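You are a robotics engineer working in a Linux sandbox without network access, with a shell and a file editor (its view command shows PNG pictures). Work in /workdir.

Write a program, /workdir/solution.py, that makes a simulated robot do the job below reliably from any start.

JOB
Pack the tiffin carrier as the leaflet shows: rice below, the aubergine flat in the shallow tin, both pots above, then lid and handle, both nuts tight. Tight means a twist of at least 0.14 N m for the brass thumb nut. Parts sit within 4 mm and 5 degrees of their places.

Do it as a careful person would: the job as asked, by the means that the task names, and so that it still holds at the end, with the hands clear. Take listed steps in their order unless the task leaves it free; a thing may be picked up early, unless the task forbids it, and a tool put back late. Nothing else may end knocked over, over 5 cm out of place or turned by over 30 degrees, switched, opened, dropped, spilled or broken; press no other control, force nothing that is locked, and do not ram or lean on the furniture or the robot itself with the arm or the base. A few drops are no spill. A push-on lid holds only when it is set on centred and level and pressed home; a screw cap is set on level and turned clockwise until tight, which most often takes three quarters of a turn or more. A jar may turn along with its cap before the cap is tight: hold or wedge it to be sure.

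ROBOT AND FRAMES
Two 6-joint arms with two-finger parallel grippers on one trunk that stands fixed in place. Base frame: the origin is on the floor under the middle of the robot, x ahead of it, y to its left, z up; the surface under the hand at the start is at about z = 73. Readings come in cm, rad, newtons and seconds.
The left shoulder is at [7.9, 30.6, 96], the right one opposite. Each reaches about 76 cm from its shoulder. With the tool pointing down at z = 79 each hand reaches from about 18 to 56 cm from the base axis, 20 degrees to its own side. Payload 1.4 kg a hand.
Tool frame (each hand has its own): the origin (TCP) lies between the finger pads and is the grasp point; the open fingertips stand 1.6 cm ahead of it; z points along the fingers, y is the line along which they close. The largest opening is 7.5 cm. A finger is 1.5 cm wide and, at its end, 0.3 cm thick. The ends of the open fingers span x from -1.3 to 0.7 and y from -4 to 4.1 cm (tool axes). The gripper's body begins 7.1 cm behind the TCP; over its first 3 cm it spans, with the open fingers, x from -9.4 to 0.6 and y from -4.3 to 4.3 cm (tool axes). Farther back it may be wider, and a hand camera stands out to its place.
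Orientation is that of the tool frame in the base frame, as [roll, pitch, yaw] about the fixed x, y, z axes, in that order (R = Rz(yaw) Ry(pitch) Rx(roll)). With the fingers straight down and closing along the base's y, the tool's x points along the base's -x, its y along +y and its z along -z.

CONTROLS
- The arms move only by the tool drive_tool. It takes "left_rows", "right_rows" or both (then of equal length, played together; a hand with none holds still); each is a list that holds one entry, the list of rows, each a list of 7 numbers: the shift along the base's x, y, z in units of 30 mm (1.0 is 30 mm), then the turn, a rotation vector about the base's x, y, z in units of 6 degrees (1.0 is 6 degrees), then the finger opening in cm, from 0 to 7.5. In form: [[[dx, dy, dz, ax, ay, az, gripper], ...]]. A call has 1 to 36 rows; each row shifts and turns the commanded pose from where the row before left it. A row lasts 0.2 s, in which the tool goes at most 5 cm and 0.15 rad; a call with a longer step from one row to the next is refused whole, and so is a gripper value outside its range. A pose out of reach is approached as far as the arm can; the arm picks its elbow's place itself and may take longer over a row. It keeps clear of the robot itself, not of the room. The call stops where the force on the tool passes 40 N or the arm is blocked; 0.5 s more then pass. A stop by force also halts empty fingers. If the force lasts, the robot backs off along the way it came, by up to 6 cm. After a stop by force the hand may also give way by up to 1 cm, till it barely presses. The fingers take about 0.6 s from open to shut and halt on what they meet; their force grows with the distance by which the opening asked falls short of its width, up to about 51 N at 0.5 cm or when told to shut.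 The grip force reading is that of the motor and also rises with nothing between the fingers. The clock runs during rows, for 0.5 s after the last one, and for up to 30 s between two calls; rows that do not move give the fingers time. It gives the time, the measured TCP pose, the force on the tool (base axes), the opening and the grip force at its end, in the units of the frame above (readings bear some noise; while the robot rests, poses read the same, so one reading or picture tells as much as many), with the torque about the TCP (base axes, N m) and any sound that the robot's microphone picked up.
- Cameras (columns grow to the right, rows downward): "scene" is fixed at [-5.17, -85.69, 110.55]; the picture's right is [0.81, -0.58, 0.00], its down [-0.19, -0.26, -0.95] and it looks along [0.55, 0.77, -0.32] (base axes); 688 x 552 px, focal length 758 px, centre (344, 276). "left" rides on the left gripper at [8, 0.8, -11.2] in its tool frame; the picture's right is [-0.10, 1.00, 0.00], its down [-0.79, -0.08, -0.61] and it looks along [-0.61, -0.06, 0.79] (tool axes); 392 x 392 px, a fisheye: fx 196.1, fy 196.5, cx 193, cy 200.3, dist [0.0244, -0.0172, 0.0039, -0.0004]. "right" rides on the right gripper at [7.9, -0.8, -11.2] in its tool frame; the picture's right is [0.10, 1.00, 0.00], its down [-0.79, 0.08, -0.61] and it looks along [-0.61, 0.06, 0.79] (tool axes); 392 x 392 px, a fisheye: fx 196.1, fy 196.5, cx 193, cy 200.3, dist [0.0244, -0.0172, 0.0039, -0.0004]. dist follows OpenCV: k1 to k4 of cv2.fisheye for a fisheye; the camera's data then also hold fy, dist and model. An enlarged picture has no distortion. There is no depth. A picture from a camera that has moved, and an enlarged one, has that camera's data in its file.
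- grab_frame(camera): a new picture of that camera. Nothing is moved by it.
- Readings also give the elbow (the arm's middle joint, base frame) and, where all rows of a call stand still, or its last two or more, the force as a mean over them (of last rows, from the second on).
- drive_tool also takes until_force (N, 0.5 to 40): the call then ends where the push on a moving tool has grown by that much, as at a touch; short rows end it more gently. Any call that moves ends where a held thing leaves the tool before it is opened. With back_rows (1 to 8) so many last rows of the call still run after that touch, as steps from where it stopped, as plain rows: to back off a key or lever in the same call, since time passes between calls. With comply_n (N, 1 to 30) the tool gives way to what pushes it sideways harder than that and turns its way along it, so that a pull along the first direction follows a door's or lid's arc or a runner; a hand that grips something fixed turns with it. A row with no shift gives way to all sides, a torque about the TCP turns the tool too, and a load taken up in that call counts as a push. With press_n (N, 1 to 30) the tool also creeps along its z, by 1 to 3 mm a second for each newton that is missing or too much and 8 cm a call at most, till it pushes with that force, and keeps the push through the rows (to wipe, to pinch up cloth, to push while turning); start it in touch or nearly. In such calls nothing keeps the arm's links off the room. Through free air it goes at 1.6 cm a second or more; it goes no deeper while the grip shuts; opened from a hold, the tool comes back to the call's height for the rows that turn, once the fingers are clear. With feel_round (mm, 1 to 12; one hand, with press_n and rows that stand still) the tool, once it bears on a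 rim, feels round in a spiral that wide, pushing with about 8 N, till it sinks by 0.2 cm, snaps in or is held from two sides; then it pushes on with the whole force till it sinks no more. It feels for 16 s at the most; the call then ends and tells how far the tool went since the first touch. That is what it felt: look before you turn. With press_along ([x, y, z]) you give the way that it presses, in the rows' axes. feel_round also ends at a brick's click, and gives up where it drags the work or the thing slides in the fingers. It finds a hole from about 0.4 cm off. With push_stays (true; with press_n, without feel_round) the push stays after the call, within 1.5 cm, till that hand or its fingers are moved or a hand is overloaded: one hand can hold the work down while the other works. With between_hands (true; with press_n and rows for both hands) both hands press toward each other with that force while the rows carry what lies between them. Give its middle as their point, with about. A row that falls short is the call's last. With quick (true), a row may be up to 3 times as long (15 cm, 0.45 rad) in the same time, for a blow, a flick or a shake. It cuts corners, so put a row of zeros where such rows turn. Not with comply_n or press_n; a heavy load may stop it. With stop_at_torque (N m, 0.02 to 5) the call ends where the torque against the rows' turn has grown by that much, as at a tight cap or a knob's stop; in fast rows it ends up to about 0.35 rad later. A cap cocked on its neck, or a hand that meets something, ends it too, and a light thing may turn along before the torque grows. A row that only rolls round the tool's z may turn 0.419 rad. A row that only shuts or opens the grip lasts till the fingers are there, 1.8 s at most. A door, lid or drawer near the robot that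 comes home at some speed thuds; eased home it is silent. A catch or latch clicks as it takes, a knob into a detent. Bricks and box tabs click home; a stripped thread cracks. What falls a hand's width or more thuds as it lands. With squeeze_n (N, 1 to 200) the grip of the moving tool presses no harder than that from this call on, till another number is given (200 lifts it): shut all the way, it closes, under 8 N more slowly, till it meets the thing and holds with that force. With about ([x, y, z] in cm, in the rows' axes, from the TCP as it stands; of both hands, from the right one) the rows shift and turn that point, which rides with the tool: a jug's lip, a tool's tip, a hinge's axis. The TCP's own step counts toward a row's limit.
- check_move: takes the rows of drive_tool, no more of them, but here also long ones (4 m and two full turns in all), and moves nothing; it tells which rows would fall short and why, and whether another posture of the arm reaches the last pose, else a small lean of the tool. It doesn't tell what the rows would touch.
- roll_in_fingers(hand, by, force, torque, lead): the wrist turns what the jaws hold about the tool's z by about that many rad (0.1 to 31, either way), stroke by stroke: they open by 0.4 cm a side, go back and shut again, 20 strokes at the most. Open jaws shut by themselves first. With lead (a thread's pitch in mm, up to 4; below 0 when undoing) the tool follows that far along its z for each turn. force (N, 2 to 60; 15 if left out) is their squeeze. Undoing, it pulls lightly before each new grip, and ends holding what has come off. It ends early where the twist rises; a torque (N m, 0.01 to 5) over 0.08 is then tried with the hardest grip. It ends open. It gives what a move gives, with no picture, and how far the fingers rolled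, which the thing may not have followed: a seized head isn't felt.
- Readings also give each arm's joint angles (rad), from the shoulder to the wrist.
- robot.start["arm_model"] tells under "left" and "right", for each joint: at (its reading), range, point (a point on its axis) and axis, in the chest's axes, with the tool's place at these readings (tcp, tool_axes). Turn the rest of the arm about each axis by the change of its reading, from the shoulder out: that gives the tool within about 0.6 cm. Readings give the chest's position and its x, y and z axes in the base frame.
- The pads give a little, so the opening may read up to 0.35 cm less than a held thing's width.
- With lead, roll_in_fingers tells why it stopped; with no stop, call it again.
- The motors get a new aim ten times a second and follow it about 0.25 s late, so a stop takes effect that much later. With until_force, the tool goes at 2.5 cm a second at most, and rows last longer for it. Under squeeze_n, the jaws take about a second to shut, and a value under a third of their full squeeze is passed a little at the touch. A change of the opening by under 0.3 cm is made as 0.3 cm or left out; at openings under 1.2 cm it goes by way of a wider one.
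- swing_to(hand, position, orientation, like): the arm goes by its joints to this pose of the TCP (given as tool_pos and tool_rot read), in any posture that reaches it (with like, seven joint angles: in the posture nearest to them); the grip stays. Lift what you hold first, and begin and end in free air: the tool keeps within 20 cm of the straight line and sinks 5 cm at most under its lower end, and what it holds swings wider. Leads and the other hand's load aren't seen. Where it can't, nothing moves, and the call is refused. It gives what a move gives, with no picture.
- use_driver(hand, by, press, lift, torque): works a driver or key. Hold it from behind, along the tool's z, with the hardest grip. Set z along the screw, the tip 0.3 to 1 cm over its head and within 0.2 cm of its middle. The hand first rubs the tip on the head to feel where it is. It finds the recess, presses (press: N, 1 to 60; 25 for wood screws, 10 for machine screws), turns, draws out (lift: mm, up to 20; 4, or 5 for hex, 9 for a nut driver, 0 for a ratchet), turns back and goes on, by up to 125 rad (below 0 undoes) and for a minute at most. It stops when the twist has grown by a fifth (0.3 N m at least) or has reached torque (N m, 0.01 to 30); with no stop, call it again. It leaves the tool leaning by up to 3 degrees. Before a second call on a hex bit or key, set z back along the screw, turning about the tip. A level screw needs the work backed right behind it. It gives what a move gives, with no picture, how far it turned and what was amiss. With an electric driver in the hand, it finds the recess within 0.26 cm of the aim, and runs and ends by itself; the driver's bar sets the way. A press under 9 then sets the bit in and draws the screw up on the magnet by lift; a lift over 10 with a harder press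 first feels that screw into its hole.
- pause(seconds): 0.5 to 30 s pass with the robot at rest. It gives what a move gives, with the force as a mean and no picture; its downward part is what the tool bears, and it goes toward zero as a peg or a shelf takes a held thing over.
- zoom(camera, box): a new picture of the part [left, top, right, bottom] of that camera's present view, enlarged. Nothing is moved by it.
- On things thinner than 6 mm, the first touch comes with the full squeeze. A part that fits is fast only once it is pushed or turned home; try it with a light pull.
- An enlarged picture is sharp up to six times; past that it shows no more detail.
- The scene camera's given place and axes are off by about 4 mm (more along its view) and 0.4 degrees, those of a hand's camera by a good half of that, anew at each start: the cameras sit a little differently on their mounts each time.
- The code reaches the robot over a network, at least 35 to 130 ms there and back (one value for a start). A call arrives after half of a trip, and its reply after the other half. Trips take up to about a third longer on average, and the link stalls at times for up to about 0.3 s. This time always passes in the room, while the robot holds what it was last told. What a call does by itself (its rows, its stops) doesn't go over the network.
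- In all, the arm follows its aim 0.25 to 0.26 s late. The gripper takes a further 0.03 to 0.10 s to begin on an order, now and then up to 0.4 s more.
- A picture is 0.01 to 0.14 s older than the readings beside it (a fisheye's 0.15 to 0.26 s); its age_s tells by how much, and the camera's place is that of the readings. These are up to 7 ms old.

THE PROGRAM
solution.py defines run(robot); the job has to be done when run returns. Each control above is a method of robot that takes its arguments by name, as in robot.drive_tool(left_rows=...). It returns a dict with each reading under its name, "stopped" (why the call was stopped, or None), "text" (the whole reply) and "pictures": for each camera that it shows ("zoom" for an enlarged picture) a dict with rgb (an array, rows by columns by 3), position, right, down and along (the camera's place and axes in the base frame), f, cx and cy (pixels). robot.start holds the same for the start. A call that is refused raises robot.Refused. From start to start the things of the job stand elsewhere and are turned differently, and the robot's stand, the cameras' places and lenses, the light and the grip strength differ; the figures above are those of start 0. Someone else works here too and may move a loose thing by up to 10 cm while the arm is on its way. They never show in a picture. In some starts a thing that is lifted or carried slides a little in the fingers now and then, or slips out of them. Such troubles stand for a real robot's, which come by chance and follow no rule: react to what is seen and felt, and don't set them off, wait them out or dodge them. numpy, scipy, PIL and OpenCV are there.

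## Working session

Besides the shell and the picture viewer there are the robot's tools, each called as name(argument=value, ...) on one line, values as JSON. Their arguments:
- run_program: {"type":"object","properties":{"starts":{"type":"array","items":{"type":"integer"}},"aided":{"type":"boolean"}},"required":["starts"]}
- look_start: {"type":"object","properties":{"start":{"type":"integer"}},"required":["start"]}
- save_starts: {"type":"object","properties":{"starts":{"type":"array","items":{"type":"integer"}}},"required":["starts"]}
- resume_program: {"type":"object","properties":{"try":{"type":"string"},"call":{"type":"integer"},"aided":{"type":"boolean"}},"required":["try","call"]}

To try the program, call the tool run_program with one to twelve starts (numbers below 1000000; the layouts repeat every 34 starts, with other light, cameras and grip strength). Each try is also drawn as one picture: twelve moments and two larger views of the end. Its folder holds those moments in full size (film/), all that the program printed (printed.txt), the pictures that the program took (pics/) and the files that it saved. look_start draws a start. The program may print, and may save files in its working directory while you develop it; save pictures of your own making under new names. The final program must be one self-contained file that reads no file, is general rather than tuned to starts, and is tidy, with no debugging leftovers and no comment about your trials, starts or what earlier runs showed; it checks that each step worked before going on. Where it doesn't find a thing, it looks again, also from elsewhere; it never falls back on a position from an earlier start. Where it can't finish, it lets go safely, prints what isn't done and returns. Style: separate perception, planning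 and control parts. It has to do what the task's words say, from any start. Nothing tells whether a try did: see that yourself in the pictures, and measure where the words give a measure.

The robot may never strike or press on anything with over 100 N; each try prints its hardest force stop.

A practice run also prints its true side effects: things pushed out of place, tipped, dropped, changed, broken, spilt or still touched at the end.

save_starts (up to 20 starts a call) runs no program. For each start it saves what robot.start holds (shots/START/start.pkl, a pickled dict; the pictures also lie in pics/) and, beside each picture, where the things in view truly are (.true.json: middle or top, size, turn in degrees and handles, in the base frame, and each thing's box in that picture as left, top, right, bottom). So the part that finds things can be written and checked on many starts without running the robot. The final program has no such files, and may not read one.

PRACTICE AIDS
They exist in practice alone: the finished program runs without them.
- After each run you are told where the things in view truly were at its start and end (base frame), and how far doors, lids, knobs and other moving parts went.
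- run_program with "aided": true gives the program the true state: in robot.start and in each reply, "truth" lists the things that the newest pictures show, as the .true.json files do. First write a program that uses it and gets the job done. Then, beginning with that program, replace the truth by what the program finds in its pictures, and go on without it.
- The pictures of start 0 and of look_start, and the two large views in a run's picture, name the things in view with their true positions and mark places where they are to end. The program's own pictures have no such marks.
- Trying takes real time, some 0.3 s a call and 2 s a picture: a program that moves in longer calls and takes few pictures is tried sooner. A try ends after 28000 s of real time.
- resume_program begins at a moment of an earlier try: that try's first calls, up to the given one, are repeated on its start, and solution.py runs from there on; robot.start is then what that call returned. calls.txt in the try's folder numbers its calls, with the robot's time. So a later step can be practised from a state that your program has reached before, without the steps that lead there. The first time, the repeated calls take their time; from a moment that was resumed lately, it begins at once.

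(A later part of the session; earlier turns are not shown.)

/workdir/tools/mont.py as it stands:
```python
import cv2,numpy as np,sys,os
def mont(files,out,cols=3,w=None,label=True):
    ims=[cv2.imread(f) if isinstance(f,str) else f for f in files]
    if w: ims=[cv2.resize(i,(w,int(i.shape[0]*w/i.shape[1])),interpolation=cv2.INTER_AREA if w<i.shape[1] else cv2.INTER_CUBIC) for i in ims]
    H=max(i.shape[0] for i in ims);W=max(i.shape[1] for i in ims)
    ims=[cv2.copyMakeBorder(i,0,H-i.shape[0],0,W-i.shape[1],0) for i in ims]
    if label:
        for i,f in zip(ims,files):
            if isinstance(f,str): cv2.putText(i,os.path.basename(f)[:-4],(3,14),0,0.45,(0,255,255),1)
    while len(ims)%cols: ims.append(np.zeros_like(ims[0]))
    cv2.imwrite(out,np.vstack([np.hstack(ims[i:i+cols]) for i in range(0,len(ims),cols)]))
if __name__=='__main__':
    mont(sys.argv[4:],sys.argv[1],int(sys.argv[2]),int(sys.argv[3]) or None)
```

```bash
cd /workdir; cat src/52_handling.py src/60_job.py src/90_dev.py; cat probes/nut1.py; cat tools/build.sh
```

```text
# =============================================================================
# Control: finding, picking up and setting down
# =============================================================================

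SEARCH_SPOTS = [(0, 27), (0, -27), (0, 0), (-14, 42), (14, 42), (-14, -42), (14, -42),
                (-14, 14), (-14, -14), (14, 14), (14, -14)]  # in the board's frame


class Handler:
    """The two arms at work on the things of the estimate."""

    def __init__(self, robot):
        self.estimate = Estimate()
        arms = [Arm(robot, self.estimate, side) for side in SIDES]
        self.arms = {arm.hand: arm for arm in arms}
        self.carrier = self.estimate.add('frame', FRAME)
        self.planner = Planner(self.estimate, self.carrier)

    def other(self, arm):
        return next(other for other in self.arms.values() if other is not arm)

    def nearest(self, point):
        return min(self.arms.values(), key=lambda arm: np.linalg.norm(arm.hand.linkage.base - point))

    def travel(self, arm, target):
        path = self.planner.route(arm.hand, target)
        if path is None:
            raise Setback('there is no clear way')
        arm.follow(path, CAREFUL if self.estimate.load(arm.hand) else FAST, rest=3)

    def rest(self, arm):
        distance, angle = gap(arm.hand.pose, self.planner.rests[arm.hand])
        if distance > 3 or angle > 0.15:
            self.travel(arm, self.planner.rests[arm.hand])
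            arm.grip(OPEN)
            self.look(arm)

    def reach(self, arm, target):
        """Brings one hand to a pose, with the other one out of the way."""
        self.rest(self.other(arm))
        self.travel(arm, target)

    def look(self, arm):
        """Follows all that a hand sees; what has gone from its place is sought in the same picture."""
        fits = arm.eye.look()
        gone = [body for body, fit in fits.items() if fit.share > 0.8 and not fit.good
                and body.parent is None and body.shape not in (BOARD, PLATTER)]
        for body in gone:
            body.known = False
        if gone:
            arm.eye.discover()
        for body in gone:
            body.known = True
        return fits

    def get_bearings(self):
        """Each hand looks at the whole board, which tells it how its readings err."""
        for arm in self.arms.values():
            start = arm.hand.pose
            arm.follow([raised(start, 100 - start[2, 3]), self.planner.rests[arm.hand]], FAST)
        for arm in self.arms.values():
            sign = SIDES[arm.side]
            for target in (hand_pose((32, 10 * sign, 100), 0, 0.15), hand_pose((40, 16 * sign, 99), -1.3 * sign, 0.1),
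                           self.planner.rests[arm.hand]):
                self.travel(arm, target)
                arm.eye.look()
                arm.eye.calibrate()
                if not self.estimate.board.known:
                    arm.eye.find_board()
        if not self.estimate.board.known:
            raise Setback('the board was not found')

    def search(self, bodies, near=None):
        """Looks round, from one place after another, until some things are found."""
        targets = carry(self.estimate.board.pose, np.pad(SEARCH_SPOTS, ((0, 0), (0, 1)), constant_values=2))
        if near is not None:
            targets = sorted(targets, key=lambda target: np.linalg.norm(target - near))
        for rank, target in itertools.product(range(3), targets):
            if all(body.known for body in bodies):
                return
            arm = self.nearest(target)
            for lookout in self.planner.lookouts(arm.hand, target, 34)[rank:rank + 1]:
                self.reach(arm, lookout)
                arm.grip(OPEN)
                self.look(arm)
                arm.eye.discover()
        if lost := [body.name for body in bodies if not body.known]:
            raise Setback(f'not found: {", ".join(lost)}')

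    def confirm(self, arm, body):
        """Measures a loose thing afresh from close by."""
        self.estimate.loosen(body, body.shape.spread(0.3, 0.03, 0.2, 2))
        overview = self.look(arm).get(body)
        if overview and overview.share < 0.3:
            return
        if not arm.eye.examine(body).good and not (overview and overview.good):
            body.known = False
            raise Setback(f'the {body.name} is not where it was')

    def pick(self, arm, body, grip):
        grips = GRIPS[body.shape]
        expected = body.pose @ grip
        arm.grip(grips.before)
        self.reach(arm, raised(expected, APPROACH))
        for height in (APPROACH, grips.depth + 0.8):
            arm.settle(raised(body.pose @ grip, height), 0.5)
            self.confirm(arm, body)
            distance, angle = gap(expected, body.pose @ grip)
            if distance > 1.5 or angle > 0.2:
                raise Setback(f'the {body.name} has moved')
        arm.settle(raised(body.pose @ grip, grips.depth + 0.4), 0.15)
        arm.follow([body.pose @ grip], SLOW)
        if arm.settle(body.pose @ grip, 0.08, tries=3) > 0.3:
            raise Setback(f'the fingers did not get round the {body.name}')
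        arm.grip(0.0, grips.squeeze)
        if abs(arm.hand.opening - grips.width + 0.1) > 0.45:
            raise Setback(f'the fingers missed the {body.name}')
        self.estimate.hand_over(body, arm.hand)
        self.estimate.loosen(body, body.shape.spread(0.15, 0.1, 3, 3))
        arm.follow([raised(arm.hand.pose, 2.5)], SLOW)

    def observe(self, arm, body):
        """Measures a held thing against what lies below it, with both hands' cameras."""
        self.estimate.loosen(body, body.shape.spread(0.05, 0.05, 0.7, 0.7))
        self.estimate.loosen(self.carrier, spread_of(0.08, 0.005, 0.02, 0.4))
        for slide in (0, 1):
            self.estimate.loosen(body, slide * body.shape.spread(0.5, 0.5, 7, 7))
            overview = arm.eye.look().get(body)
            seen = overview is not None and overview.good
            for eye, margin in ((arm.eye, 2.0), (self.other(arm).eye, 3.0)):
                view = eye.close_up(body.centre, body.shape.extent + margin)
                seen |= eye.track(view, body).good
                if body is not self.carrier:
                    eye.track(view, self.carrier)
            if seen:
                return
        self.lose(body)

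    def lose(self, body):
        self.estimate.hand_over(body, None)
        body.known = False
        raise Setback(f'the {body.name} has left the fingers')

    def release(self, arm, body, rise):
        """Lets go of a thing that stands, lifts the hand clear and looks at the result."""
        self.estimate.hand_over(body, None)
        arm.grip(GRIPS[body.shape].after)
        arm.follow(raised(arm.hand.pose, np.linspace(0, rise, 6)), CAREFUL, rest=3)

    def set_down(self, arm, body, spot):
        """Stands a held thing on the board."""
        self.reach(arm, raised(spot, 2.0) @ inverse(body.local))
        self.observe(arm, body)
        arm.settle(raised(spot, 0.6) @ inverse(body.local), 0.25)
        arm.follow([raised(spot, -0.25) @ inverse(body.local)], SLOW / 2)
        self.release(arm, body, APPROACH)
        self.estimate.put(body, raised(levelled(body.pose), spot[2, 3] - body.pose[2, 3]),
                          body.shape.spread(0.5, 0.02, 0.05, 3))
        self.confirm(arm, body)

    def shift(self, body, move):
        """Takes a loose thing to another spot on the board."""
        if not np.isfinite(move.cost):
            raise Setback(f'no grip suits the {body.name}')
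        self.pick(self.arms[move.hand], body, move.grip)
        self.set_down(self.arms[move.hand], body, move.goal)

    def recover(self):
        """After a setback: sets down what is still held and frees the fingers."""
        for arm in self.arms.values():
            if body := self.estimate.load(arm.hand):
                try:
                    if arm.hand.opening < GRIPS[body.shape].width - 0.6:
                        self.lose(body)
                    self.observe(arm, body)
                    self.set_down(arm, body, self.planner.refuge(arm.hand, body))
                except Setback:
                    if self.estimate.load(arm.hand):
                        raise
            if arm.opening == 0:
                arm.grip(min(arm.hand.opening + 1.0, OPEN))


# =============================================================================
# The job
# =============================================================================

ATTEMPTS = 7


class Packer(Handler):
    """Goes through the leaflet's steps and checks each."""

    def __init__(self, robot):
        super().__init__(robot)
        self.loose = [self.estimate.add(name, shape) for name, shape, _ in LEAFLET]

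    def persist(self, step, *arguments):
        """Repeats a step until it reports that it is done."""
        reason = 'it took too many moves'
        for _ in range(ATTEMPTS):
            try:
                self.recover()
                if step(*arguments):
                    return
            except Setback as setback:
                reason = setback
                print(f'Trying again: {setback}')
        raise Setback(reason)

    def in_carrier(self, body):
        return inverse(self.carrier.pose) @ body.pose

    def set_up(self):
        """Brings the frame to where both hands can work above its rods."""
        goals = dict(zip(self.loose, (goal for _, _, goal in LEAFLET)))
        site, in_way = self.planner.site(goals.items())
        self.planner.watch(self.carrier.pose if site is None else site)
        if site is not None:
            for body in in_way:
                self.persist(self.clear_away, body, site)
            self.persist(self.move_frame, site)

    def clear_away(self, body, site):
        self.search([body], body.centre)
        self.shift(body, self.planner.parking(body, None, site))
        return True

    def move_frame(self, site):
        frame, planner = self.carrier, self.planner
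        self.search([frame], frame.centre)
        self.shift(frame, cheapest(planner.setting_down(hand, frame, [site], planner.pick_costs(hand, frame))[0]
                                   for hand in self.arms))
        return True

    def pack(self, shape, goal):
        """Puts a thing of some shape into its place, or brings it a move nearer to that."""
        bodies = [body for body in self.loose if body.shape is shape]
        for body in [self.carrier, *bodies]:
            self.search([body], body.centre)
        moves = {body: cheapest(self.planner.packing(hand, body, goal) for hand in self.arms) for body in bodies}
        body = min(bodies, key=lambda body: moves[body].cost)
        move = moves[body]
        if move.cost > DETOUR + 2:
            parking = self.planner.parking(body, goal)
            if not move.cost < parking.cost + DETOUR:
                self.shift(body, parking)
                return False
        arm = self.arms[move.hand]
        self.pick(arm, body, move.grip)
        self.insert(arm, body, move.goal)
        self.estimate.merge(body, self.carrier)
        self.loose.remove(body)
        return True

    def aim(self, body, goal, height):
        """The tool's pose with a held thing so high above its place."""
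        return self.carrier.pose @ raised(goal, height) @ inverse(body.local)

    def line_up(self, arm, body, goal, height, tolerance):
        reach = ROD_X if body.shape.symmetry else body.shape.radius
        arm.settle(self.aim(body, goal, height), tolerance, carry(body.local, ring(reach, HOLES.get(body.shape, 0), 2)))

    def thread(self, arm, body, goal):
        """Gets a part's holes over the tips of the rods."""
        entry = ROD_HEIGHT - goal[2, 3] - HOLES[body.shape]
        for _ in range(4):
            for height, tolerance in ((1.2, 0.15), (0.5, 0.08)):
                self.line_up(arm, body, goal, entry + height, tolerance)
                self.observe(arm, body)
            self.line_up(arm, body, goal, entry + 0.25, 0.06)
            arm.follow([self.aim(body, goal, entry - 1.2)], SLOW / 2, rest=2)
            self.estimate.loosen(body, body.shape.spread(0.15, 0.15, 3, 1))
            self.observe(arm, body)
            holes = carry(self.in_carrier(body), ring(ROD_X, HOLES[body.shape], 2))
            if holes[:, 2].max() < ROD_HEIGHT - 0.6:
                return
            arm.follow([raised(arm.hand.pose, 2.0)], SLOW)
            self.observe(arm, body)
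        raise Setback(f'the {body.name} does not go over the rods')

    def insert(self, arm, body, goal):
        rise = OVER_RODS - goal[2, 3]
        self.reach(arm, self.aim(body, goal, rise))
        self.observe(arm, body)
        self.line_up(arm, body, goal, rise - 0.3, 0.2)
        if body.shape in HOLES:
            self.thread(arm, body, goal)
        else:
            self.line_up(arm, body, goal, self.carrier.shape.face[0, 2] - goal[2, 3] + 1.0, 0.15)
            self.observe(arm, body)
            self.line_up(arm, body, goal, self.carrier.shape.face[0, 2] - goal[2, 3] + 0.4, 0.07)
        if self.in_carrier(body)[2, 3] > goal[2, 3] + 2:
            arm.follow([self.aim(body, goal, 0.8)], 1.5 * SLOW, rest=2)
            self.observe(arm, body)
            self.line_up(arm, body, goal, 0.4, 0.12)
        arm.follow([self.aim(body, goal, -0.2)], SLOW / 2)
        self.release(arm, body, rise)
        self.estimate.loosen(self.carrier, spread_of(0.2, 0.005, 0.02, 1))
        self.estimate.loosen(body, body.shape.spread(0.2, 0.2, 2, 1))
        self.observe(arm, body)
        placed = self.in_carrier(body)
        if gap(placed, goal)[0] > 0.35 or tilt_of(placed) > 5 * DEG:
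            raise Setback(f'the {body.name} does not sit right')


def run(robot):
    packer = Packer(robot)
    steps = list(LEAFLET)
    try:
        packer.get_bearings()
        packer.search([packer.carrier, *packer.loose])
        packer.set_up()
        for _, shape, goal in LEAFLET:
            packer.persist(packer.pack, shape, goal)
            steps.pop(0)
    except Setback as setback:
        print(f'Gave up ({setback}). Not done: {", ".join(name for name, _, _ in steps)}.')
    for arm in packer.arms.values():
        packer.rest(arm)


# ---- development only ----
import os, sys, time, pickle, threading, traceback, re
np.set_printoptions(suppress=True, linewidth=220, precision=2)
class D: t0 = time.time(); log = None; n = 0; pic = 0; t = 0; truth = []; im = None; view = None; pk = None
_SH = {'frame':FRAME,'rice':RICE_TIN,'shallow':SHALLOW_TIN,'deep':DEEP_TIN,'round':ROUND,'dal':DAL_POT,'chutney':CHUTNEY_POT,'lid':LID,'bar':BAR,'nut':NUT,'platter':PLATTER,'board':BOARD}
def _nm(s): return next((k for k in _SH if _SH[k] is s), 'frame' if s.paint == 'any' else 'hand')
def L(*a): print(f'[c{D.n} p{D.pic} t{D.t:.0f} w{time.time()-D.t0:.0f} u{time.process_time():.0f}]', *a, file=D.log, flush=True)
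def l(*a): print('   ', *a, file=D.log, flush=True)
class Proxy:
    def __init__(s, r): s.r = r; s.start = r.start; s.Refused = r.Refused; s.f = open('calls.pkl', 'wb'); pickle.dump(r.start, s.f)
    def __getattr__(s, n):
        def call(**k):
            x = getattr(s.r, n)(**k); D.n += 1; D.t = x.get('t', D.t); D.last = x; y = dict(x)
            if x.get('pictures'):
                _flush(); D.pic += 1; D.truth = x.get('truth') or []
                y['pictures'] = {c: dict(p, rgb=cv2.imencode('.png', np.asarray(p['rgb']))[1]) for c, p in x['pictures'].items()}
            pickle.dump((n, k, y), s.f); s.f.flush()
            if x.get('stopped'): L('STOPPED', n, x['stopped'])
            if re.search('sound|thud|heard|click', x.get('text', '')): L('SOUND', [q for q in x['text'].split('\n') if re.search('sound|thud|heard|click', q)])
            return x
        return call
def _flush():
    if D.im is not None: cv2.imwrite(f'dbg/{D.pic:03d}.jpg', D.im); l(f'p{D.pic}', D.line); D.im = None
def _draw(f, tag=''):
    if D.im is None: D.im = cv2.resize((255*(f.view.rgb[..., ::-1]/255)**.75).astype('u1'), None, fx=1.5, fy=1.5, interpolation=cv2.INTER_CUBIC); D.line = ''
    tr = f.trace()
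    if tr:
        d, w = tr.offsets(2.5)
        for u, a, b in zip(tr.pixels, d, w):
            cv2.circle(D.im, tuple((((u+.5)*1.5-.5)*16).round().astype(int).tolist()), 13, ((255,255,0) if f.good else (0,255,255)) if b > 0 and abs(a) < 1.5 else (255,0,255), -1, cv2.LINE_AA, 4)
        D.line += f"{tag}{_nm(f.shape)[:4]}{'' if f.good else '!'} {f.quality*100:.0f}" + (f"s{f.surprise:.0f}" if f.surprise > 9 else '') + (f"v{f.share*100:.0f}p{f.painted*100:.0f}" if not f.good or tag else '') + ' '
def _wrap(c, n, pre=None, post=None):
    if not hasattr(c, n): return
    o = getattr(c, n)
    def g(*a, **k):
        if pre: pre(*a, **k)
        r = o(*a, **k)
        if post: post(r, *a, **k)
        return r
    setattr(c, n, g)
def _true(b):
    T = D.truth['things'] if isinstance(D.truth, dict) else D.truth
    return min([t for t in T if _nm(b.shape) in t['name'].split()], key=lambda t: np.linalg.norm(t['centre']-b.centre), default=None)
def _abs(b):
    t = _true(b)
    return f"{_nm(b.shape)} {b.centre.round(1)} t{tilt_of(b.pose)/DEG:.0f}" + (f" err{(b.centre-t['centre']).round(1)} T{t.get('tilt')}" if t else '')
def _rel(s, b):
    if b is s.carrier or apart(b.pose, s.carrier.pose) > 12: return _abs(b)
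    e = inverse(s.carrier.pose) @ b.pose; t, f = _true(b), _true(s.carrier)
    out = f"{_nm(b.shape)} rel {e[:3,3]} ax{(e[:2,2]/DEG).round(1)} y{(yaw_of(e)/DEG+90)%180-90:.1f} sd{np.sqrt(np.diag(s.estimate.spread(b,s.carrier)))[:3]}"
    if t and f: out += f" TRUE {(np.subtract(t['centre'], f['centre'])+EZ*8.6) @ s.carrier.pose[:3,:3]-e[:3,2]*b.shape.height/2} t{t['tilt']} y{(t['yaw']-f['yaw']+90)%180-90} F{f['centre']} {f['yaw']} {f['tilt']}"
    return out
_wrap(Eye, 'track', post=lambda f, *a: _draw(f))
_wrap(Eye, 'recognise', post=lambda r, *a: r and _draw(max(r, key=lambda x: x[0])[1], '?'))
def _d0(e, *a): D.miss = e.estimate.missing
def _d1(r, e, *a): L('discover', e.hand.side, '; '.join(_abs(b) for b in D.miss if b.known), '| missing', [_nm(b.shape) for b in e.estimate.missing])
_wrap(Eye, 'discover', _d0, _d1)
def _s0(*a, **k): D.ms = []
_wrap(Arm, 'settle', _s0, lambda r, a, t, tol, *x, **k: l(f'settle({tol})', ' '.join(f'{m:.2f}' for m, _ in itertools.groupby(D.ms))))
_wrap(Arm, 'miss', post=lambda r, *a: getattr(D, 'ms', []).append(r))
_wrap(Arm, 'grip', post=lambda r, a, o, *x: o < 1 and l('grip', a.side, o, '->', a.hand.opening, D.last.get(a.side+'_grip_force')))
def _hp(a, t): return f"{a.side} {t[:3,3].round(1)} hd{heading(a.hand,t)/DEG:.0f} ln{np.arcsin(-t[2,0])/DEG:.0f} room{a.hand.room(t):.2f}"
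_wrap(Handler, 'travel', post=lambda r, s, a, t: l('went', _hp(a, t), 'off', np.round(gap(a.hand.pose, t), 2)))
_wrap(Handler, 'pick', lambda s, a, b, g: L('PICK', b.name, _hp(a, b.pose @ g)))
_wrap(Handler, 'confirm', post=lambda r, s, a, b: L('confirm', _abs(b)))
_wrap(Handler, 'observe', post=lambda r, s, a, b, *x, **k: L('obs', _rel(s, b)))
_wrap(Handler, 'set_down', lambda s, a, b, p: L('SET DOWN', b.name, p[:3, 3]))
_wrap(Handler, 'release', lambda s, a, b, *x: L('release', _rel(s, b).split('TRUE')[0]))
_wrap(Packer, 'insert', lambda s, a, b, g: L('INSERT', b.name, _hp(a, s.aim(b, g, 0))), lambda r, s, a, b, g: L('DONE', b.name))
_wrap(Planner, 'site', post=lambda r, *a: L('SITE', None if r[0] is None else (r[0][:2, 3], round(yaw_of(r[0])/DEG)), [b.name for b in r[1]]))
_wrap(Packer, '__init__', post=lambda r, s, *a: setattr(D, 'pk', s))
Setback.__init__ = lambda s, m: (Exception.__init__(s, m), L('SETBACK', m))[0]
class _P(pickle.Pickler):
    def persistent_id(s, o):
        if isinstance(o, Proxy): return 'robot'
        if isinstance(o, type) and globals().get(o.__name__) is o: return 'G' + o.__name__
        if isinstance(o, Shape): return next((k for k in _SH if _SH[k] is o), None)
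class _U(pickle.Unpickler):
    def persistent_load(s, k): return D.robot if k == 'robot' else globals()[k[1:]] if k[0] == 'G' else _SH[k]
def _save(s, *a):
    for x in s.arms.values(): x.eye.view.layers.clear()
    with open(f'state_{D.n}.pkl', 'wb') as f: _P(f).dump(s)
    L('STEP', a[0].__name__, [_nm(x) for x in a if isinstance(x, Shape)])
_wrap(Packer, 'persist', _save)
_run = run
def run(robot):
    w = threading.Timer(WATCHDOG, lambda: (L('WATCHDOG'), os._exit(3))); w.daemon = True; w.start()
    os.makedirs('dbg', exist_ok=True); D.log = open('log.txt', 'w'); D.robot = Proxy(robot)
    m = re.search(r'start(\d+)', os.getcwd()); D.start = int(m.group(1)) if m else -1
    try: (PROBES.get(D.start) or PROBES.get('all') or _run)(D.robot)
    except Exception: L(traceback.format_exc()); print('CRASH', traceback.format_exc()[-400:])
    _flush(); L('END'); w.cancel()
PROBES = {}
_ins = Packer.insert
def _insert(s, arm, body, goal):
    if body.shape is not NUT: return _ins(s, arm, body, goal)
    rise = OVER_RODS - goal[2, 3]; entry = ROD_HEIGHT - goal[2, 3]
    s.reach(arm, s.aim(body, goal, rise)); s.observe(arm, body)
    for h, t in ((1.0, .15), (.4, .08)): s.line_up(arm, body, goal, entry + h, t); s.observe(arm, body)
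    s.line_up(arm, body, goal, entry + .2, .05)
    arm.follow([s.aim(body, goal, entry - .5)], SLOW / 2, rest=2); s.observe(arm, body)
    oe = s.other(arm).eye
    for by in (1.0, 6.3, 31, 31, 31, 31):
        L('before', D.robot.pause(seconds=.5)[arm.side + '_joint angles'])
        r = D.robot.roll_in_fingers(hand=arm.side, by=by, force=15, lead=1, torque=0.2); arm.note(r)
        L('ROLL', by, [q for q in r['text'].split('\n') if not q.startswith((s.other(arm).side, 'chest'))], list(r))
        oe.track(oe.close_up(body.centre, 4), s.carrier); L(_true(body), _true(s.carrier))
        if r['stopped'] or 'tight' in r['text']: break
    s.estimate.hand_over(body, None); arm.grip(4); arm.follow([raised(arm.hand.pose, 5)], SLOW)
Packer.insert = _insert
def _nut(robot):
    p = Packer(robot); p.get_bearings(); p.search([p.carrier, *p.loose]); p.set_up()
    p.persist(p.pack, NUT, LEAFLET[-1][2])
PROBES[26] = _nut
ATTEMPTS = 3
#!/bin/bash
# build.sh final | build.sh WATCHDOG_SECONDS [probe.py]
cd /workdir; cat src/[0-8]*.py > solution.py
if [ "$1" != final ]; then cat src/90_dev.py >> solution.py; echo "WATCHDOG = $1" >> solution.py; [ -n "$2" ] && cat $2 >> solution.py; fi
python3 -c "import solution" && wc -l solution.py; date
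```

```bash
cd /workdir; cat tools/lg tools/ed.py tools/lib.py tools/dry.py tools/smoke.py; W=200 tools/lg 008 1 | head -150
```

```text
#!/bin/bash
# lg RUN START [from-call to-call] [P=1 keeps picture lines]
f=/workdir/runs/$(printf %03d $((10#$1)))_start$2/log.txt
awk -v a=${3:-0} -v b=${4:-99999} '/^\[c/{split($1,x,"c");c=x[2]+0} c>=a&&c<=b' $f | { if [ -z "$P" ]; then grep -v '^ *p[0-9]'; else cat; fi; } | sed -E 's/ t[0-9]+ w[0-9]+ u[0-9]+\]/]/; s/ sd\[[^]]*\]//; s/  */ /g; s/\[ /[/g; s/ \]/]/g; s/([ [-])0\./\1./g; s/aubergine //' | cut -c1-${W:-200} | awk '{printf (/^\[/?"\n":";") "%s",$0}'; echo
def sub(f,a,b):
    f='/workdir/'+f;s=open(f).read();assert s.count(a)==1,(f,a,s.count(a));open(f,'w').write(s.replace(a,b))
def span(f,a,z,b):
    "replace from the start of a up to (not including) z"
    f='/workdir/'+f;s=open(f).read();assert s.count(a)==1,(f,a,s.count(a));i=s.index(a);j=s.index(z,i+1) if z else len(s);open(f,'w').write(s[:i]+b+s[j:])
import sys,os,glob,pickle,json,time
os.environ['OMP_NUM_THREADS']='1';os.environ['OPENBLAS_NUM_THREADS']='1'
sys.path.insert(0,'/workdir/tools')
from mont import mont
P={}
for _f in sorted(glob.glob('/workdir/src/[0-8]*.py')): exec(compile(open(_f).read(),_f,'exec'))
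np.set_printoptions(suppress=True,linewidth=200,precision=2)
SH={'frame':FRAME,'rice':RICE_TIN,'shallow':SHALLOW_TIN,'deep':DEEP_TIN,'round':ROUND,'dal':DAL_POT,'chutney':CHUTNEY_POT,'lid':LID,'bar':BAR,'nut':NUT,'platter':PLATTER,'board':BOARD}
def shape_of(name):
    for k,v in SH.items():
        if k in name.split(): return v
def true_pose(t):
    s=shape_of(t['name']);c=t['centre']
    return upright(c[0],c[1],(c[2]-s.height/2) if t['tilt'] else t['foot_top_z'][0],(t['yaw']+(90 if s in(BOARD,PLATTER) else 0))*DEG)
def draw(fit,k=1,im=None):
    v=fit.view
    if im is None:im=cv2.resize((255*(v.rgb[...,::-1]/255)**.7).astype('u1'),None,fx=k,fy=k,interpolation=cv2.INTER_CUBIC)
    tr=fit.trace()
    if tr:
        d,w=tr.offsets(2.5)
        for u,a,b in zip(tr.pixels,d,w):
            cv2.circle(im,tuple((((u+.5)*k-.5)*16).round().astype(int).tolist()),14,(255,255,0) if b>0 and abs(a)<1.5 else (255,0,255),-1,cv2.LINE_AA,4)
    return im
def read_pose(r,s): return pose(r[s+'_tool_pos'],Rotation.from_euler('xyz',r[s+'_tool_rot']).as_matrix())
def load(f):
    p=json.load(open(f.replace('.png','.json')));p['rgb']=cv2.imread(f)[...,::-1].copy();return p
def ortho(v,cam,o,ex,ey,w,h,s):
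    u=np.arange(w[0],w[1],1/s);vv=np.arange(h[1],h[0],-1/s);U,V=np.meshgrid(u,vv)
    X=np.array(o)+U[...,None]*ex+V[...,None]*ey;q=v.project(carry(inverse(cam),X))[0].astype('f')
    return cv2.remap(v.rgb[...,::-1].copy(),q[...,0],q[...,1],cv2.INTER_CUBIC)
def grid(im,w,h,s,g=.5):
    im=(255*(im/255)**g).astype('u1');o=im.copy()
    for u in range(int(np.ceil(w[0])),int(w[1])+1):x=int(round((u-w[0])*s));cv2.line(o,(x,0),(x,9999),(255,255,0));cv2.putText(im,str(u),(x+2,12),0,.4,(0,0,255))
    for u in range(int(np.ceil(h[0])),int(h[1])+1):y=int(round((h[1]-u)*s));cv2.line(o,(0,y),(9999,y),(255,255,0));cv2.putText(im,str(u),(2,y-2),0,.4,(0,0,255))
    return cv2.addWeighted(im,.7,o,.3,0)
def calls(run,start):
    f=open(f'/workdir/runs/{int(run):03d}_start{start}/calls.pkl','rb');st=pickle.load(f);out=[]
    for _ in range(100000):
        try:out.append(pickle.load(f))
        except Exception:break
    return st,out
def picture(c):
    p=dict(list(c[2]['pictures'].values())[0]);p['rgb']=cv2.imdecode(p['rgb'],1);return p
def commands(st,cs,side):
    "(call, commanded pose, reading, rows, reply)"
    T=read_pose(st,side);out=[]
    for i,(n,k,r) in enumerate(cs):
        if side+'_rows' in k:
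            rows=np.array(k[side+'_rows'][0]);T=T.copy()
            for x in rows:T[:3,3]+=x[:3]*3;T[:3,:3]=rot(x[3:6]*6*DEG)@T[:3,:3]
            if r['stopped']:T=read_pose(r,side)
            out.append((i+1,T,read_pose(r,side),rows,r))
    return out
# logic/planner dry run with ideal perception and an ideal arm
from lib import *
from summ import things
import signal
V=os.environ.get('V')
class Mock:
    class Refused(Exception):pass
    def __init__(s,n):
        s.start=pickle.load(open(f'/workdir/shots/{n}/start.pkl','rb'));s.r=dict(s.start);s.t=0;s.p=0;s.c=0
    def drive_tool(s,**k):
        s.c+=1;s.t+=.6
        for side in SIDES:
            if side+'_rows' in k:
                T=read_pose(s.r,side);rows=k[side+'_rows'][0];s.t+=.2*len(rows);assert len(rows)<=36
                for r in rows:
                    q=3 if k.get('quick') else 1
                    assert np.linalg.norm(r[:3])*3<5*q and np.linalg.norm(r[3:6])*6*DEG<.15*q and 0<=r[6]<=7.5,r
                    T[:3,3]+=np.array(r[:3])*3;T[:3,:3]=rot(np.radians(r[3:6])*6)@T[:3,:3]
                s.r=dict(s.r);s.r[side+'_tool_pos']=T[:3,3];s.r[side+'_tool_rot']=Rotation.from_matrix(T[:3,:3]).as_euler('xyz');s.r[side+'_grip_width']=max(r[6],s.w);s.r['stopped']=None
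        return s.r
    w=0
class F: good=True;share=1;quality=.8;painted=1;merit=1.3;surprise=0;convincing=True
def look(e): e.robot.p+=1;return {b:F for b in e.estimate.things}
def cu(e,*a): e.robot.p+=1
def fb(e):
    pl=[t for t in TR if 'platter' in t['name']][0]['centre'];e.estimate.put(e.estimate.board,upright(pl[0]+3.5,pl[1]-34.2,73),spread_of(0,0,0,0))
def disc_(e,*a):
    for b in e.estimate.missing:
        t=next((t for t in TR if shape_of(t['name']) is b.shape),None)
        if t is None:
            print('unseen',b.name,end=' ');p=PK.planner.parking_spots(b)[-1]
        else:
            TR.remove(t);p=true_pose(t)
            if t['tilt'] and t['tilt']<60:
                d=carry(inverse(e.estimate.board.pose),t['centre'])[:2]/BOARD_HALF;k=abs(d).argmax();ax=np.eye(3)[k]*np.sign(d[k])*np.sin(t['tilt']*DEG)+EZ*np.cos(t['tilt']*DEG)
                p=pose(t['centre']-ax*b.shape.height/2,tipping(ax))
        e.estimate.put(b,p,spread_of(0,0,0,0))
Eye.look=look;Eye.close_up=cu;Eye.track=lambda *a:F;Eye.calibrate=lambda e:0;Eye.find_board=fb;Eye.discover=disc_
def wrapm(c,n,f):
    o=getattr(c,n)
    def g(*a,**k):
        t=time.process_time();r=o(*a,**k);TM[n]=TM.get(n,0)+time.process_time()-t;f(r,*a);return r
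    setattr(c,n,g)
def init(r,s,rb):
    global PK;PK=s
wrapm(Packer,'__init__',init)
wrapm(Planner,'site',lambda r,s,*a:print('site',None if r[0] is None else (*r[0][:2,3].round().astype(int).tolist(),round(yaw_of(r[0])/DEG)),[b.name for b in r[1]],end=' '))
wrapm(Planner,'route',lambda *a:0);wrapm(Planner,'lookouts',lambda *a:0);wrapm(Planner,'parking',lambda *a:0)
CO={}
wrapm(Planner,'packing',lambda r,*a:CO.__setitem__(r.grip.tobytes()+r.hand.side.encode(),r.cost))
def pk(r,s,arm,b,g):
    print(f"{b.name[:4]}:{arm.side[0]}{round(np.arcsin(-g[2,0])/DEG):d}/{CO.get(g.tobytes()+arm.side.encode(),0):.1f}",end=' ');CO.clear()
_p=Handler.pick
def pick(s,arm,b,g): arm.robot.w=GRIPS[b.shape].width;return _p(s,arm,b,g)
Handler.pick=pick;wrapm(Handler,'pick',pk);wrapm(Handler,'set_down',lambda r,s,a,b,p:print('>',end=' '))
IM=[]
def px(p):return np.c_[200-3.3*p[:,1],260-3.3*p[:,0]].astype('i4')
def dr(sh,p,c):cv2.polylines(IM[-1],[cv2.convexHull(px(carry(p,sh.skin())))],True,c,1,cv2.LINE_AA)
def ds(r,s,*a):
    IM.append(np.full((260,400,3),255,'u1'));cv2.putText(IM[-1],str(n),(5,20),0,.7,(0,0,0))
    for b in s.estimate.things:dr(b.shape,b.pose,(0,0,0))
    for h in s.estimate.hands:cv2.circle(IM[-1],px(h.linkage.base[None])[0].tolist(),int(3.3*45),(200,200,200))
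    if r[0] is not None:dr(FRAME,r[0],(0,0,255))
wrapm(Planner,'site',ds);wrapm(Handler,'set_down',lambda r,s,a,b,p:dr(b.shape,p,(255,0,0)) if b.shape is not FRAME else 0)
for n in map(int,sys.argv[1:]):
    signal.alarm(400);TM={};TR=things(n);m=Mock(n);print(n,end=' ');run(m)
    print(f'| {m.t:.0f}s {m.c}c {m.p}p',{k:round(v) for k,v in TM.items()} if V else '',flush=True)
if IM:mont(IM,'/workdir/pics/m.jpg',4)
# runs solution.py on a mock robot that replays start pictures: catches crashes only
import sys,os,pickle,numpy as np,signal
sys.path.insert(0,'/workdir');import solution as S
from scipy.spatial.transform import Rotation as Ro
class Mock:
    class Refused(Exception):pass
    def __init__(s,n): s.start=pickle.load(open(f'/workdir/shots/{n}/start.pkl','rb'));s.r=dict(s.start);s.r.pop('pictures');s.p=0
    def T(s,r,side): return S.pose(r[side+'_tool_pos'],Ro.from_euler('xyz',r[side+'_tool_rot']).as_matrix())
    def drive_tool(s,**k):
        for side in S.SIDES:
            if side+'_rows' in k:
                T=s.T(s.r,side)
                for r in k[side+'_rows'][0]:T[:3,3]+=np.array(r[:3])*3;T[:3,:3]=S.rot(np.radians(r[3:6])*6)@T[:3,:3]
                s.r=dict(s.r);s.r[side+'_tool_pos']=T[:3,3];s.r[side+'_tool_rot']=Ro.from_matrix(T[:3,:3]).as_euler('xyz')
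        return s.r
    def grab_frame(s,camera,box=0):
        s.p+=1
        if s.p>25:raise SystemExit('ok')
        return {'pictures':{'zoom' if box else camera:s.start['pictures'][camera]}}
    zoom=grab_frame
signal.alarm(200);os.makedirs('/tmp/sm',exist_ok=True);os.chdir('/tmp/sm');S.run(Mock(int(sys.argv[1])))
; went left [32. 10. 100.] hd0 ln9 room0.22 off [.43 .01]; went left [40. 16. 99.] hd-74 ln6 room0.23 off [.61 .03]; went left [27. 30. 100.] hd0 ln-0 room0.22 off [.25 .02]; went right [32. -10. 100.] hd0 ln9 room0.22 off [.23 .01]; went right [40. -16. 99.] hd74 ln6 room0.19 off [.32 .02]; went right [27. -30. 100.] hd0 ln-0 room0.19 off [.32 .03]; went left [46. 34. 99.5] hd0 ln15 room0.40 off [.35 .02]
[c26 p17] discover left frame [56.4 9.1 82.8] t0 err[.1 1.1 .] T0; rice [61.8 29.8 76.6] t0 err[-. 1.3 -.] T0; shallow [37.2 26.7 75.7] t0 err[-.1 1.2 -.] T0; round [34.7 46.8 75.] t0 err[-.1 1.3 -.5]; went left [27. 30. 100.] hd0 ln-0 room0.18 off [.17 .01]; went right [46. -22. 99.5] hd30 ln32 room0.79 off [.51 .03]
[c39 p28] discover right frame [56.3 9. 82.7] t0 err[. 1. -.1] T0; deep [62.3 -11.1 76.6] t0 err[.5 .9 -.] T0; dal [66.2 -33.9 74.7] t0 err[1.2 .9 .] T0; chutney [48.8 -24.9 75.8] t0 err[.9 .5 -.1] T0
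[c40 p29] discover right | missing ['platter', 'nut']; went right [27. -30. 100.] hd0 ln-0 room0.19 off [.42 .03]; went left [46. 10. 99.5] hd-30 ln32 room0.75 off [.61 .03]
[c47 p34] discover left | missing ['platter', 'nut']; went left [34. 46. 99.5] hd30 ln15 room0.44 off [.65 .02]
[c50 p36] discover left | missing ['platter', 'nut']; went left [52. 46. 99.5] hd0 ln32 room0.59 off [.58 .02]
[c54 p39] discover left | missing ['platter', 'nut']; went left [27. 30. 100.] hd0 ln-0 room0.17 off [.52 .03]; went right [34. -34. 99.5] hd0 ln15 room0.45 off [.41 .02]
[c59 p42] discover right nut [38. -24.5 74.9] t0 err[1.2 .3 -.1] T0 | missing ['platter']
[c59 p42] SITE (array([39.97, 6.54]), 61) ['handle']
[c59 p42] STEP clear_away []
[c59 p42] PICK handle left [38.8 6.8 78.7] hd-122 ln-0 room0.65; went right [40. -29. 99.5] hd60 ln32 room0.47 off [.32 .01]; went left [38.8 6.8 83.2] hd-122 ln-0 room0.65 off [.61 .02]; settle(0.5) .62 .13
[c66 p45] confirm bar [38.6 6.6 76.7] t0 err[.4 .6 .] T0; settle(0.5) .55 .26
[c69 p47] confirm bar [38.5 6.5 76.8] t0 err[.3 .5 .1] T0; settle(0.15) .38 .03; settle(0.08) .18 .06; grip left .0 -> 1.44 27.9
[c74 p47] SET DOWN handle [41.5 37.21 74.07]; went left [41.4 37.2 80.4] hd1 ln0 room0.76 off [.65 .01]
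[c78 p50] obs bar [41.2 36.9 78.9] t3 err[-.5 .7 -.2] T2; settle(0.25) .90 .32 .10
[c81 p50] release bar [41.3 37.1 76.6] t1 err[-.4 .9 -2.5] T2
[c85 p52] confirm bar [41.3 37.1 76.5] t1 err[-.6 .7 -.2] T0
[c85 p52] STEP move_frame []
[c85 p52] PICK frame left [55.9 16.3 89.] hd-9 ln22 room0.43; went left [55.9 16.3 93.5] hd-9 ln22 room0.21 off [.56 .02]; settle(0.5) .31
[c89 p54] confirm frame [56.4 8.9 82.8] t0 err[.1 .9 .] T0; settle(0.5) .60 .04
[c92 p56] confirm frame [56.4 8.9 82.9] t0 err[.1 .9 .1] T0; settle(0.15) .30 .39 .20 .12; settle(0.08) .12 .50 .43 .12; grip left .0 -> .53 49.7
[c101 p56] SET DOWN frame [39.97 6.54 74.08]; went left [43.3 13.2 91.] hd-39 ln22 room0.84 off [.69 .02]
[c105 p59] obs frame [40. 7.4 83.9] t2 err[.1 .6 .1] T2; settle(0.25) .93 .28 .07
[c108 p59] release frame [40.1 6.5 82.8] t1 err[.2 -.3 -1.] T2
[c112 p61] confirm frame [40. 6.6 82.8] t0 err[.1 .5 -.] T0
[c112 p61] STEP pack ['rice']
[c112 p61] PICK rice tin left [55.3 29.9 79.2] hd-89 ln11 room0.44; went left [55.3 29.9 83.7] hd-89 ln11 room0.33 off [.46 .02]; settle(0.5) .22
[c116 p63] confirm rice [61.5 29.4 76.6] t0 err[-.3 .9 -.] T0; settle(0.5) 1.10 .35
[c119 p65] confirm rice [61.5 29.4 76.6] t0 err[-.3 .9 .] T0; settle(0.15) .43 .12; settle(0.08) .06; grip left .0 -> .3 50.1
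[c123 p65] INSERT rice tin left [34.9 10. 79.6] hd-120 ln11 room0.60; went left [34.9 10. 97.6] hd-120 ln11 room0.22 off [.78 .01]
[c127 p68] obs rice rel [.24 .3 18.86] ax[-.4 -.4] y-.9 TRUE [.11 .18 18.7] t0 y-1.0 F[39.9, 6.1, 82.8] -121.0 0; settle(0.2) .54 .04; settle(0.15) 1.22 .15
[c132 p71] obs rice rel [.13 .07 15.18] ax[-.4 .1] y0.2 TRUE [.13 -.07 15.2] t0 y0.0 F[39.9, 6.1, 82.8] -121.0 0; settle(0.08) .39 .17 .12 .09 .08 .18 .08 .15
[c142 p74] obs rice rel [.05 .17 14.19] ax[-.1 -.2] y-.1 TRUE [.02 .12 14.2] t0 y0.0 F[39.9, 6.1, 82.8] -121.0 0; settle(0.06) .18 .12 .11 .12 .09 .12 .13 .12
[c153 p77] obs rice rel [.04 .15 13.08] ax[-. -.1] y0.0 TRUE [.03 .12 13.] t0 y0.0 F[39.9, 6.1, 82.8] -121.0 0
[c157 p80] obs rice rel [.01 .13 1.15] ax[.1 -.] y0.0 TRUE [.03 .13 1.2] t0 y0.0 F[39.9, 6.1, 82.8] -121.0 0; settle(0.12) .19 .10
[c159 p80] release rice rel [.01 .08 .37] ax[.2 -.2] y0.1 ; grip left .95 -> 1.03 .6
[c164 p83] obs rice rel [. -.14 .42] ax[.1 .1] y-.0 TRUE [.04 -.1 .5] t0 y0.0 F[39.9, 6.1, 82.8] -121.0 0
[c164 p83] DONE rice tin
[c164 p83] STEP pack ['shallow']
[c164 p83] PICK shallow tin left [41.2 21.4 76.7] hd47 ln11 room1.04; went left [41.2 21.4 81.2] hd47 ln11 room0.89 off [.36 .02]; settle(0.5) .26
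[c168 p85] confirm shallow [37. 25.8 75.6] t0 err[-.3 .3 -.1] T0; settle(0.5) .89 .07
[c171 p87] confirm shallow [37. 25.8 75.6] t0 err[-.3 .3 -.1] T0; settle(0.15) .16 .13; settle(0.08) .08 .07; grip left .0 -> .3 49.8
[c176 p87] INSERT shallow tin left [34.8 9.9 81.9] hd-119 ln11 room0.61; went left [34.8 9.9 95.1] hd-119 ln11 room0.31 off [.58 .02]
[c181 p90] obs shallow rel [.38 .29 18.8] ax[-1. .2] y-.5 TRUE [.42 .21 18.8] t1 y0.0 F[39.9, 6.1, 82.8] -121.0 0; settle(0.2) .55 .24 .19; settle(0.15) .54 .12
[c187 p93] obs shallow rel [-.03 .09 16.82] ax[-.1 .1] y-.3 TRUE [-.09 .05 16.8] t0 y0.0 F[39.9, 6.1, 82.8] -121.0 0; settle(0.08) .30 .04
[c191 p96] obs shallow rel [-.02 .02 16.24] ax[-. .1] y-.2 TRUE [-.05 -.03 16.3] t0 y0.0 F[39.9, 6.1, 82.8] -121.0 0; settle(0.06) .15 .18 .15 .09 .07 .10 .05
[c201 p99] obs shallow rel [.04 .06 14.59] ax[. .1] y-.2 TRUE [.05 .02 14.6] t0 y0.0 F[39.9, 6.1, 82.8] -121.0 0
[c205 p102] obs shallow rel [. .07 6.06] ax[-.1 .2] y-.4 TRUE [.02 .12 6.1] t0 y0.0 F[39.9, 6.1, 82.8] -121.0 0; settle(0.12) .22 .08
[c207 p102] release shallow rel [-.08 .05 5.14] ax[.1 -.5] y-.2 ; grip left .95 -> .99 .0
[c212 p105] obs shallow rel [-.04 .33 5.31] ax[.9 -8.2] y-.2 TRUE [. .34 5.52] t10 y0.0 F[39.9, 6.1, 82.8] -121.0 0
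[c212 p105] SETBACK the shallow tin does not sit right
[c212 p105] PICK shallow tin right [34.2 9. 83.] hd60 ln21 room0.87; went left [28. 29. 99.5] hd-60 ln32 room0.34 off [.47 .02]; went right [34.2 9. 87.5] hd60 ln21 room0.77 off [.37 .02]; settle(0.5) .34
[c219 p108] confirm shallow [39.5 6.8 81.1] t9 err[-.3 .6 -.1] T10; settle(0.5) .92 .21
[c222 p110] confirm shallow [39.5 6.8 81.1] t9 err[-.3 .6 -.1] T10; settle(0.15) .29 .27 .10; settle(0.08) .11 .19 .08; grip right .0 -> .27 50.2
[c229 p110] INSERT shallow tin right [34. 9.2 81.9] hd60 ln22 room0.90; went right [34. 9.3 95.1] hd60 ln22 room0.53 off [.16 .02]
[c233 p113] obs shallow rel [-.22 .27 18.46] ax[.9 .1] y0.2 TRUE [-.2 .25 18.5] t0 y1.0 F[39.9, 6.1, 82.8] -121.0 0; settle(0.2) .37 .30 .14; settle(0.15) .56 .12
[c239 p116] obs shallow rel [.02 .04 17.03] ax[-.1 .3] y0.0 TRUE [.06 .04 17.] t1 y1.0 F[39.9, 6.1, 82.8] -121.0 0; settle(0.08) .37 .06
[c243 p119] obs shallow rel [.02 .01 16.19] ax[-. .4] y0.0 TRUE [.07 .04 16.2] t1 y1.0 F[39.9, 6.1, 82.8] -121.0 0; settle(0.06) .13 .08 .06
[c249 p122] obs shallow rel [.05 -.06 14.76] ax[-.5 -.1] y-.0 TRUE [.04 -.08 14.8] t1 y0.0 F[39.9, 6.1, 82.8] -121.0 0
[c253 p125] obs shallow rel [.09 -.01 5.82] ax[.2 -.5] y0.0 TRUE [.12 -.02 5.9] t1 y0.0 F[39.9, 6.1, 82.8] -121.0 0; settle(0.12) .14 .16 .17 .14 .14 .13 .10
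[c260 p125] release shallow rel [-.12 -.01 5.36] ax[.2 .] y0.0 ; grip right .95 -> .99 .0
[c265 p128] obs shallow rel [-.1 -.02 5.22] ax[-.1 .2] y0.1 TRUE [-.09 -.05 5.3] t0 y1.0 F[39.9, 6.1, 82.8] -121.0 0
[c265 p128] DONE shallow tin
[c265 p128] STEP pack ['round']
[c265 p128] PICK round left [46.6 45.8 76.2] hd15 ln11 room0.92; went right [40. -29. 99.5] hd60 ln32 room0.45 off [.32 .02]; went left [46.6 45.8 80.7] hd15 ln11 room0.82 off [.39 .02]; settle(0.5) .19
[c272 p131] confirm round [47. 45.8 75.1] t0 err[-.5 1. -.5] T0; settle(0.5) 1.04 .22
[c275 p133] confirm round [47.2 45.7 75.1] t0 err[-.3 .9 -.5] T0; settle(0.15) .36 .13; settle(0.08) .06; grip left .0 -> 4.75 2.5
[c279 p133] INSERT round left [36.7 8.2 81.7] hd-29 ln11 room0.94; went left [36.7 8.2 94.6] hd-29 ln11 room0.47 off [.32 .01]
[c283 p136] obs round rel [-.3 3.09 18.61] ax[1. .3] y74.6 TRUE [-.08 3.54 19.15] t1 y-14.0 F[39.9, 6.1, 82.8] -121.0 0; settle(0.2) .39 .18; settle(0.15) 3.57 .13
[c288 p139] obs round rel [.13 3.34 9.36] ax[-.5 -.5] y75.2 TRUE [.29 3.75 9.95] t0 y-14.0 F[39.9, 6.1, 82.8] -121.0 0; settle(0.07) .39 .21 .19 .12 .24 .10 .09 .09
[c299 p142] obs round rel [-.21 3.37 6.36] ax[-.6 .] y74.9 TRUE [.08 3.73 7.25] t30 y-13.0 F[39.9, 6.1, 82.8] -121.0 0; settle(0.12) .36 .17 .12 .10
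[c303 p142] release round rel [-.03 3.14 5.48] ax[.3 -.] y74.9 
[c308 p145] obs round rel [-.01 3.66 5.58] ax[1. -2.8] y74.9 TRUE [.1 3.68 6.95] t34 y-12.0 F[39.9, 6.1, 82.8] -121.0 0
[c308 p145] SETBACK the round does not sit right
[c308 p145] PICK round left [36.3 8.1 81.8] hd45 ln20 room0.62; went left [36.3 8.1 86.3] hd45 ln20 room0.57 off [.43 .02]; settle(0.5) .26
[c313 p148] discover left | missing ['platter', 'round']
[c314 p149] SETBACK the round is not where it was; went left [34. 22. 99.5] hd0 ln15 room0.42 off [.41 .03]
[c322 p155] discover left | missing ['platter', 'round']; went left [28. 29. 99.5] hd-60 ln32 room0.34 off [.18 .02]; went right [34. -10. 99.5] hd60 ln32 room0.74 off [.54 .02]
[c327 p158] discover right | missing ['platter', 'round']; went right [40. -29. 99.5] hd60 ln32 room0.45 off [.34 .03]; went left [46. 16. 99.5] hd-60 ln32 room0.56 off [.21 .03]
[c333 p162] discover left | missing ['platter', 'round']; went left [46. 34. 99.5] hd-0 ln32 room0.77 off [.52 .02]
[c337 p165] discover left | missing ['platter', 'round']; went left [28. 29. 99.5] hd-60 ln32 room0.34 off [.61 .02]; went right [46. -22. 99.5] hd30 ln32 room0.75 off [.31 .02]
[c343 p169] discover right | missing ['platter', 'round', 'bar']
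[c344 p170] discover right | missing ['platter', 'round']; went right [40. -29. 99.5] hd60 ln32 room0.45 off [.56 .03]; went left [52. 22. 99.5] hd0 ln32 room0.69 off [.41 .03]
[c352 p176] discover left | missing ['platter', 'round']; went left [28. 29. 99.5] hd-60 ln32 room0.34 off [.47 .03]; went right [52. -10. 99.5] hd30 ln32 room0.55 off [.75 .04]
[c358 p180] discover right | missing ['platter', 'round', 'bar']
[c359 p181] discover right | missing ['platter', 'round']; went right [40. -29. 99.5] hd60 ln32 room0.45 off [.44 .03]; went left [34. 46. 99.5] hd30 ln15 room0.42 off [.33 .03]
[c366 p186] discover left | missing ['platter', 'round']; went left [28. 29. 99.5] hd-60 ln32 room0.35 off [.35 .03]; went right [34. -34. 99.5] hd0 ln15 room0.43 off [.39 .03]
[c370 p188] discover right | missing ['platter', 'round']; went right [40. -29. 99.5] hd60 ln32 room0.45 off [.26 .03]; went left [52. 46. 99.5] hd0 ln32 room0.55 off [.42 .04]
[c376 p192] discover left | missing ['platter', 'round']; went left [28. 29. 99.5] hd-60 ln32 room0.35 off [.49 .03]; went right [52. -34. 99.5] hd-0 ln32 room0.73 off [.24 .02]
[c380 p194] discover right | missing ['platter', 'round']; went right [40. -29. 99.5] hd60 ln32 room0.45 off [.39 .02]; went left [34. 28. 99.5] hd-60 ln32 room0.44 off [.65 .02]
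[c387 p199] discover left | missing ['platter', 'round']; went left [28. 29. 99.5] hd-60 ln32 room0.35 off [.55 .02]; went right [28. -4. 99.5] hd0 ln32 room0.53 off [.78 .03]
[c394 p204] discover right | missing ['platter', 'round']; went right [40. -29. 99.5] hd60 ln32 room0.45 off [.42 .03]; went left [46. 10. 99.5] hd0 ln32 room0.64 off [.19 .03]
[c402 p210] discover left | missing ['platter', 'round']; went left [46. 28. 99.5] hd60 ln32 room0.34 off [.22 .01]
[c409 p216] discover left | missing ['platter', 'round']; went left [28. 29. 99.5] hd-60 ln32 room0.35 off [.46 .03]; went right [46. -16. 99.5] hd-30 ln32 room0.48 off [.42 .03]
[c414 p219] discover right | missing ['platter', 'round']; went right [40. -29. 99.5] hd60 ln32 room0.45 off [.28 .02]; went left [52. 28. 99.5] hd-60 ln32 room0.28 off [.25 .02]
[c420 p223] discover left | missing ['platter', 'round']; went left [28. 29. 99.5] hd-60 ln32 room0.35 off [.41 .02]; went right [46. -4. 99.5] hd0 ln32 room0.55 off [.53 .03]
[c426 p227] discover right | missing ['platter', 'round']; went right [40. -29. 99.5] hd60 ln32 room0.45 off [.49 .03]; went left [40. 40. 99.5] hd60 ln32 room0.58 off [.4 .03]
[c433 p232] discover left | missing ['platter', 'round']; went left [28. 29. 99.5] hd-60 ln32 room0.35 off [.45 .03]; went right [34. -28. 99.5] hd-60 ln32 room0.36 off [.46 .03]
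[c437 p234] discover right | missing ['platter', 'round']; went right [40. -29. 99.5] hd60 ln32 room0.45 off [.45 .02]; went left [52. 40. 99.5] hd60 ln32 room0.39 off [.34 .03]
[c443 p238] discover left | missing ['platter', 'round']; went left [28. 29. 99.5] hd-60 ln32 room0.35 off [.48 .03]; went right [52. -28. 99.5] hd-60 ln32 room0.23 off [.4 .03]
[c447 p240] discover right | missing ['platter', 'round']; went right [40. -29. 99.5] hd60 ln32 room0.45 off [.23 .03]; went left [28. 16. 99.5] hd30 ln32 room0.36 off [.62 .03]
[c452 p243] discover left platter [47. 42.8 74.3] t0 err[-.8 .6 -.2] T0 | missing ['round']; went left [28. 29. 99.5] hd-60 ln32 room0.35 off [.49 .03]; went right [40. -16. 99.5] hd90 ln32 room0.32 off [.19 .]
[c459 p248] discover right | missing ['round', 'bar']
[c459 p248] discover right | missing ['round']; went right [40. -29. 99.5] hd60 ln32 room0.45 off [.43 .03]; went left [34. 16. 99.5] hd-30 ln32 room0.77 off [.42 .02]
[c463 p250] discover left | missing ['round']; went left [46. 46. 99.5] hd-30 ln32 room0.43 off [.39 .03]
[c465 p251] discover left | missing ['round']; went left [28. 29. 99.5] hd-60 ln32 room0.35 off [.17 .01]; went right [52. -28. 99.5] hd60 ln32 room0.31 off [.44 .02]
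[c470 p254] discover right | missing ['round', 'bar']
[c470 p254] discover right | missing ['round']; went right [40. -29. 99.5] hd60 ln32 room0.45 off [.4 .03]; went left [46. 10. 99.5] hd30 ln32 room0.33 off [.57 .03]
[c474 p256] discover left | missing ['round']
[c474 p256] WATCHDOG
```

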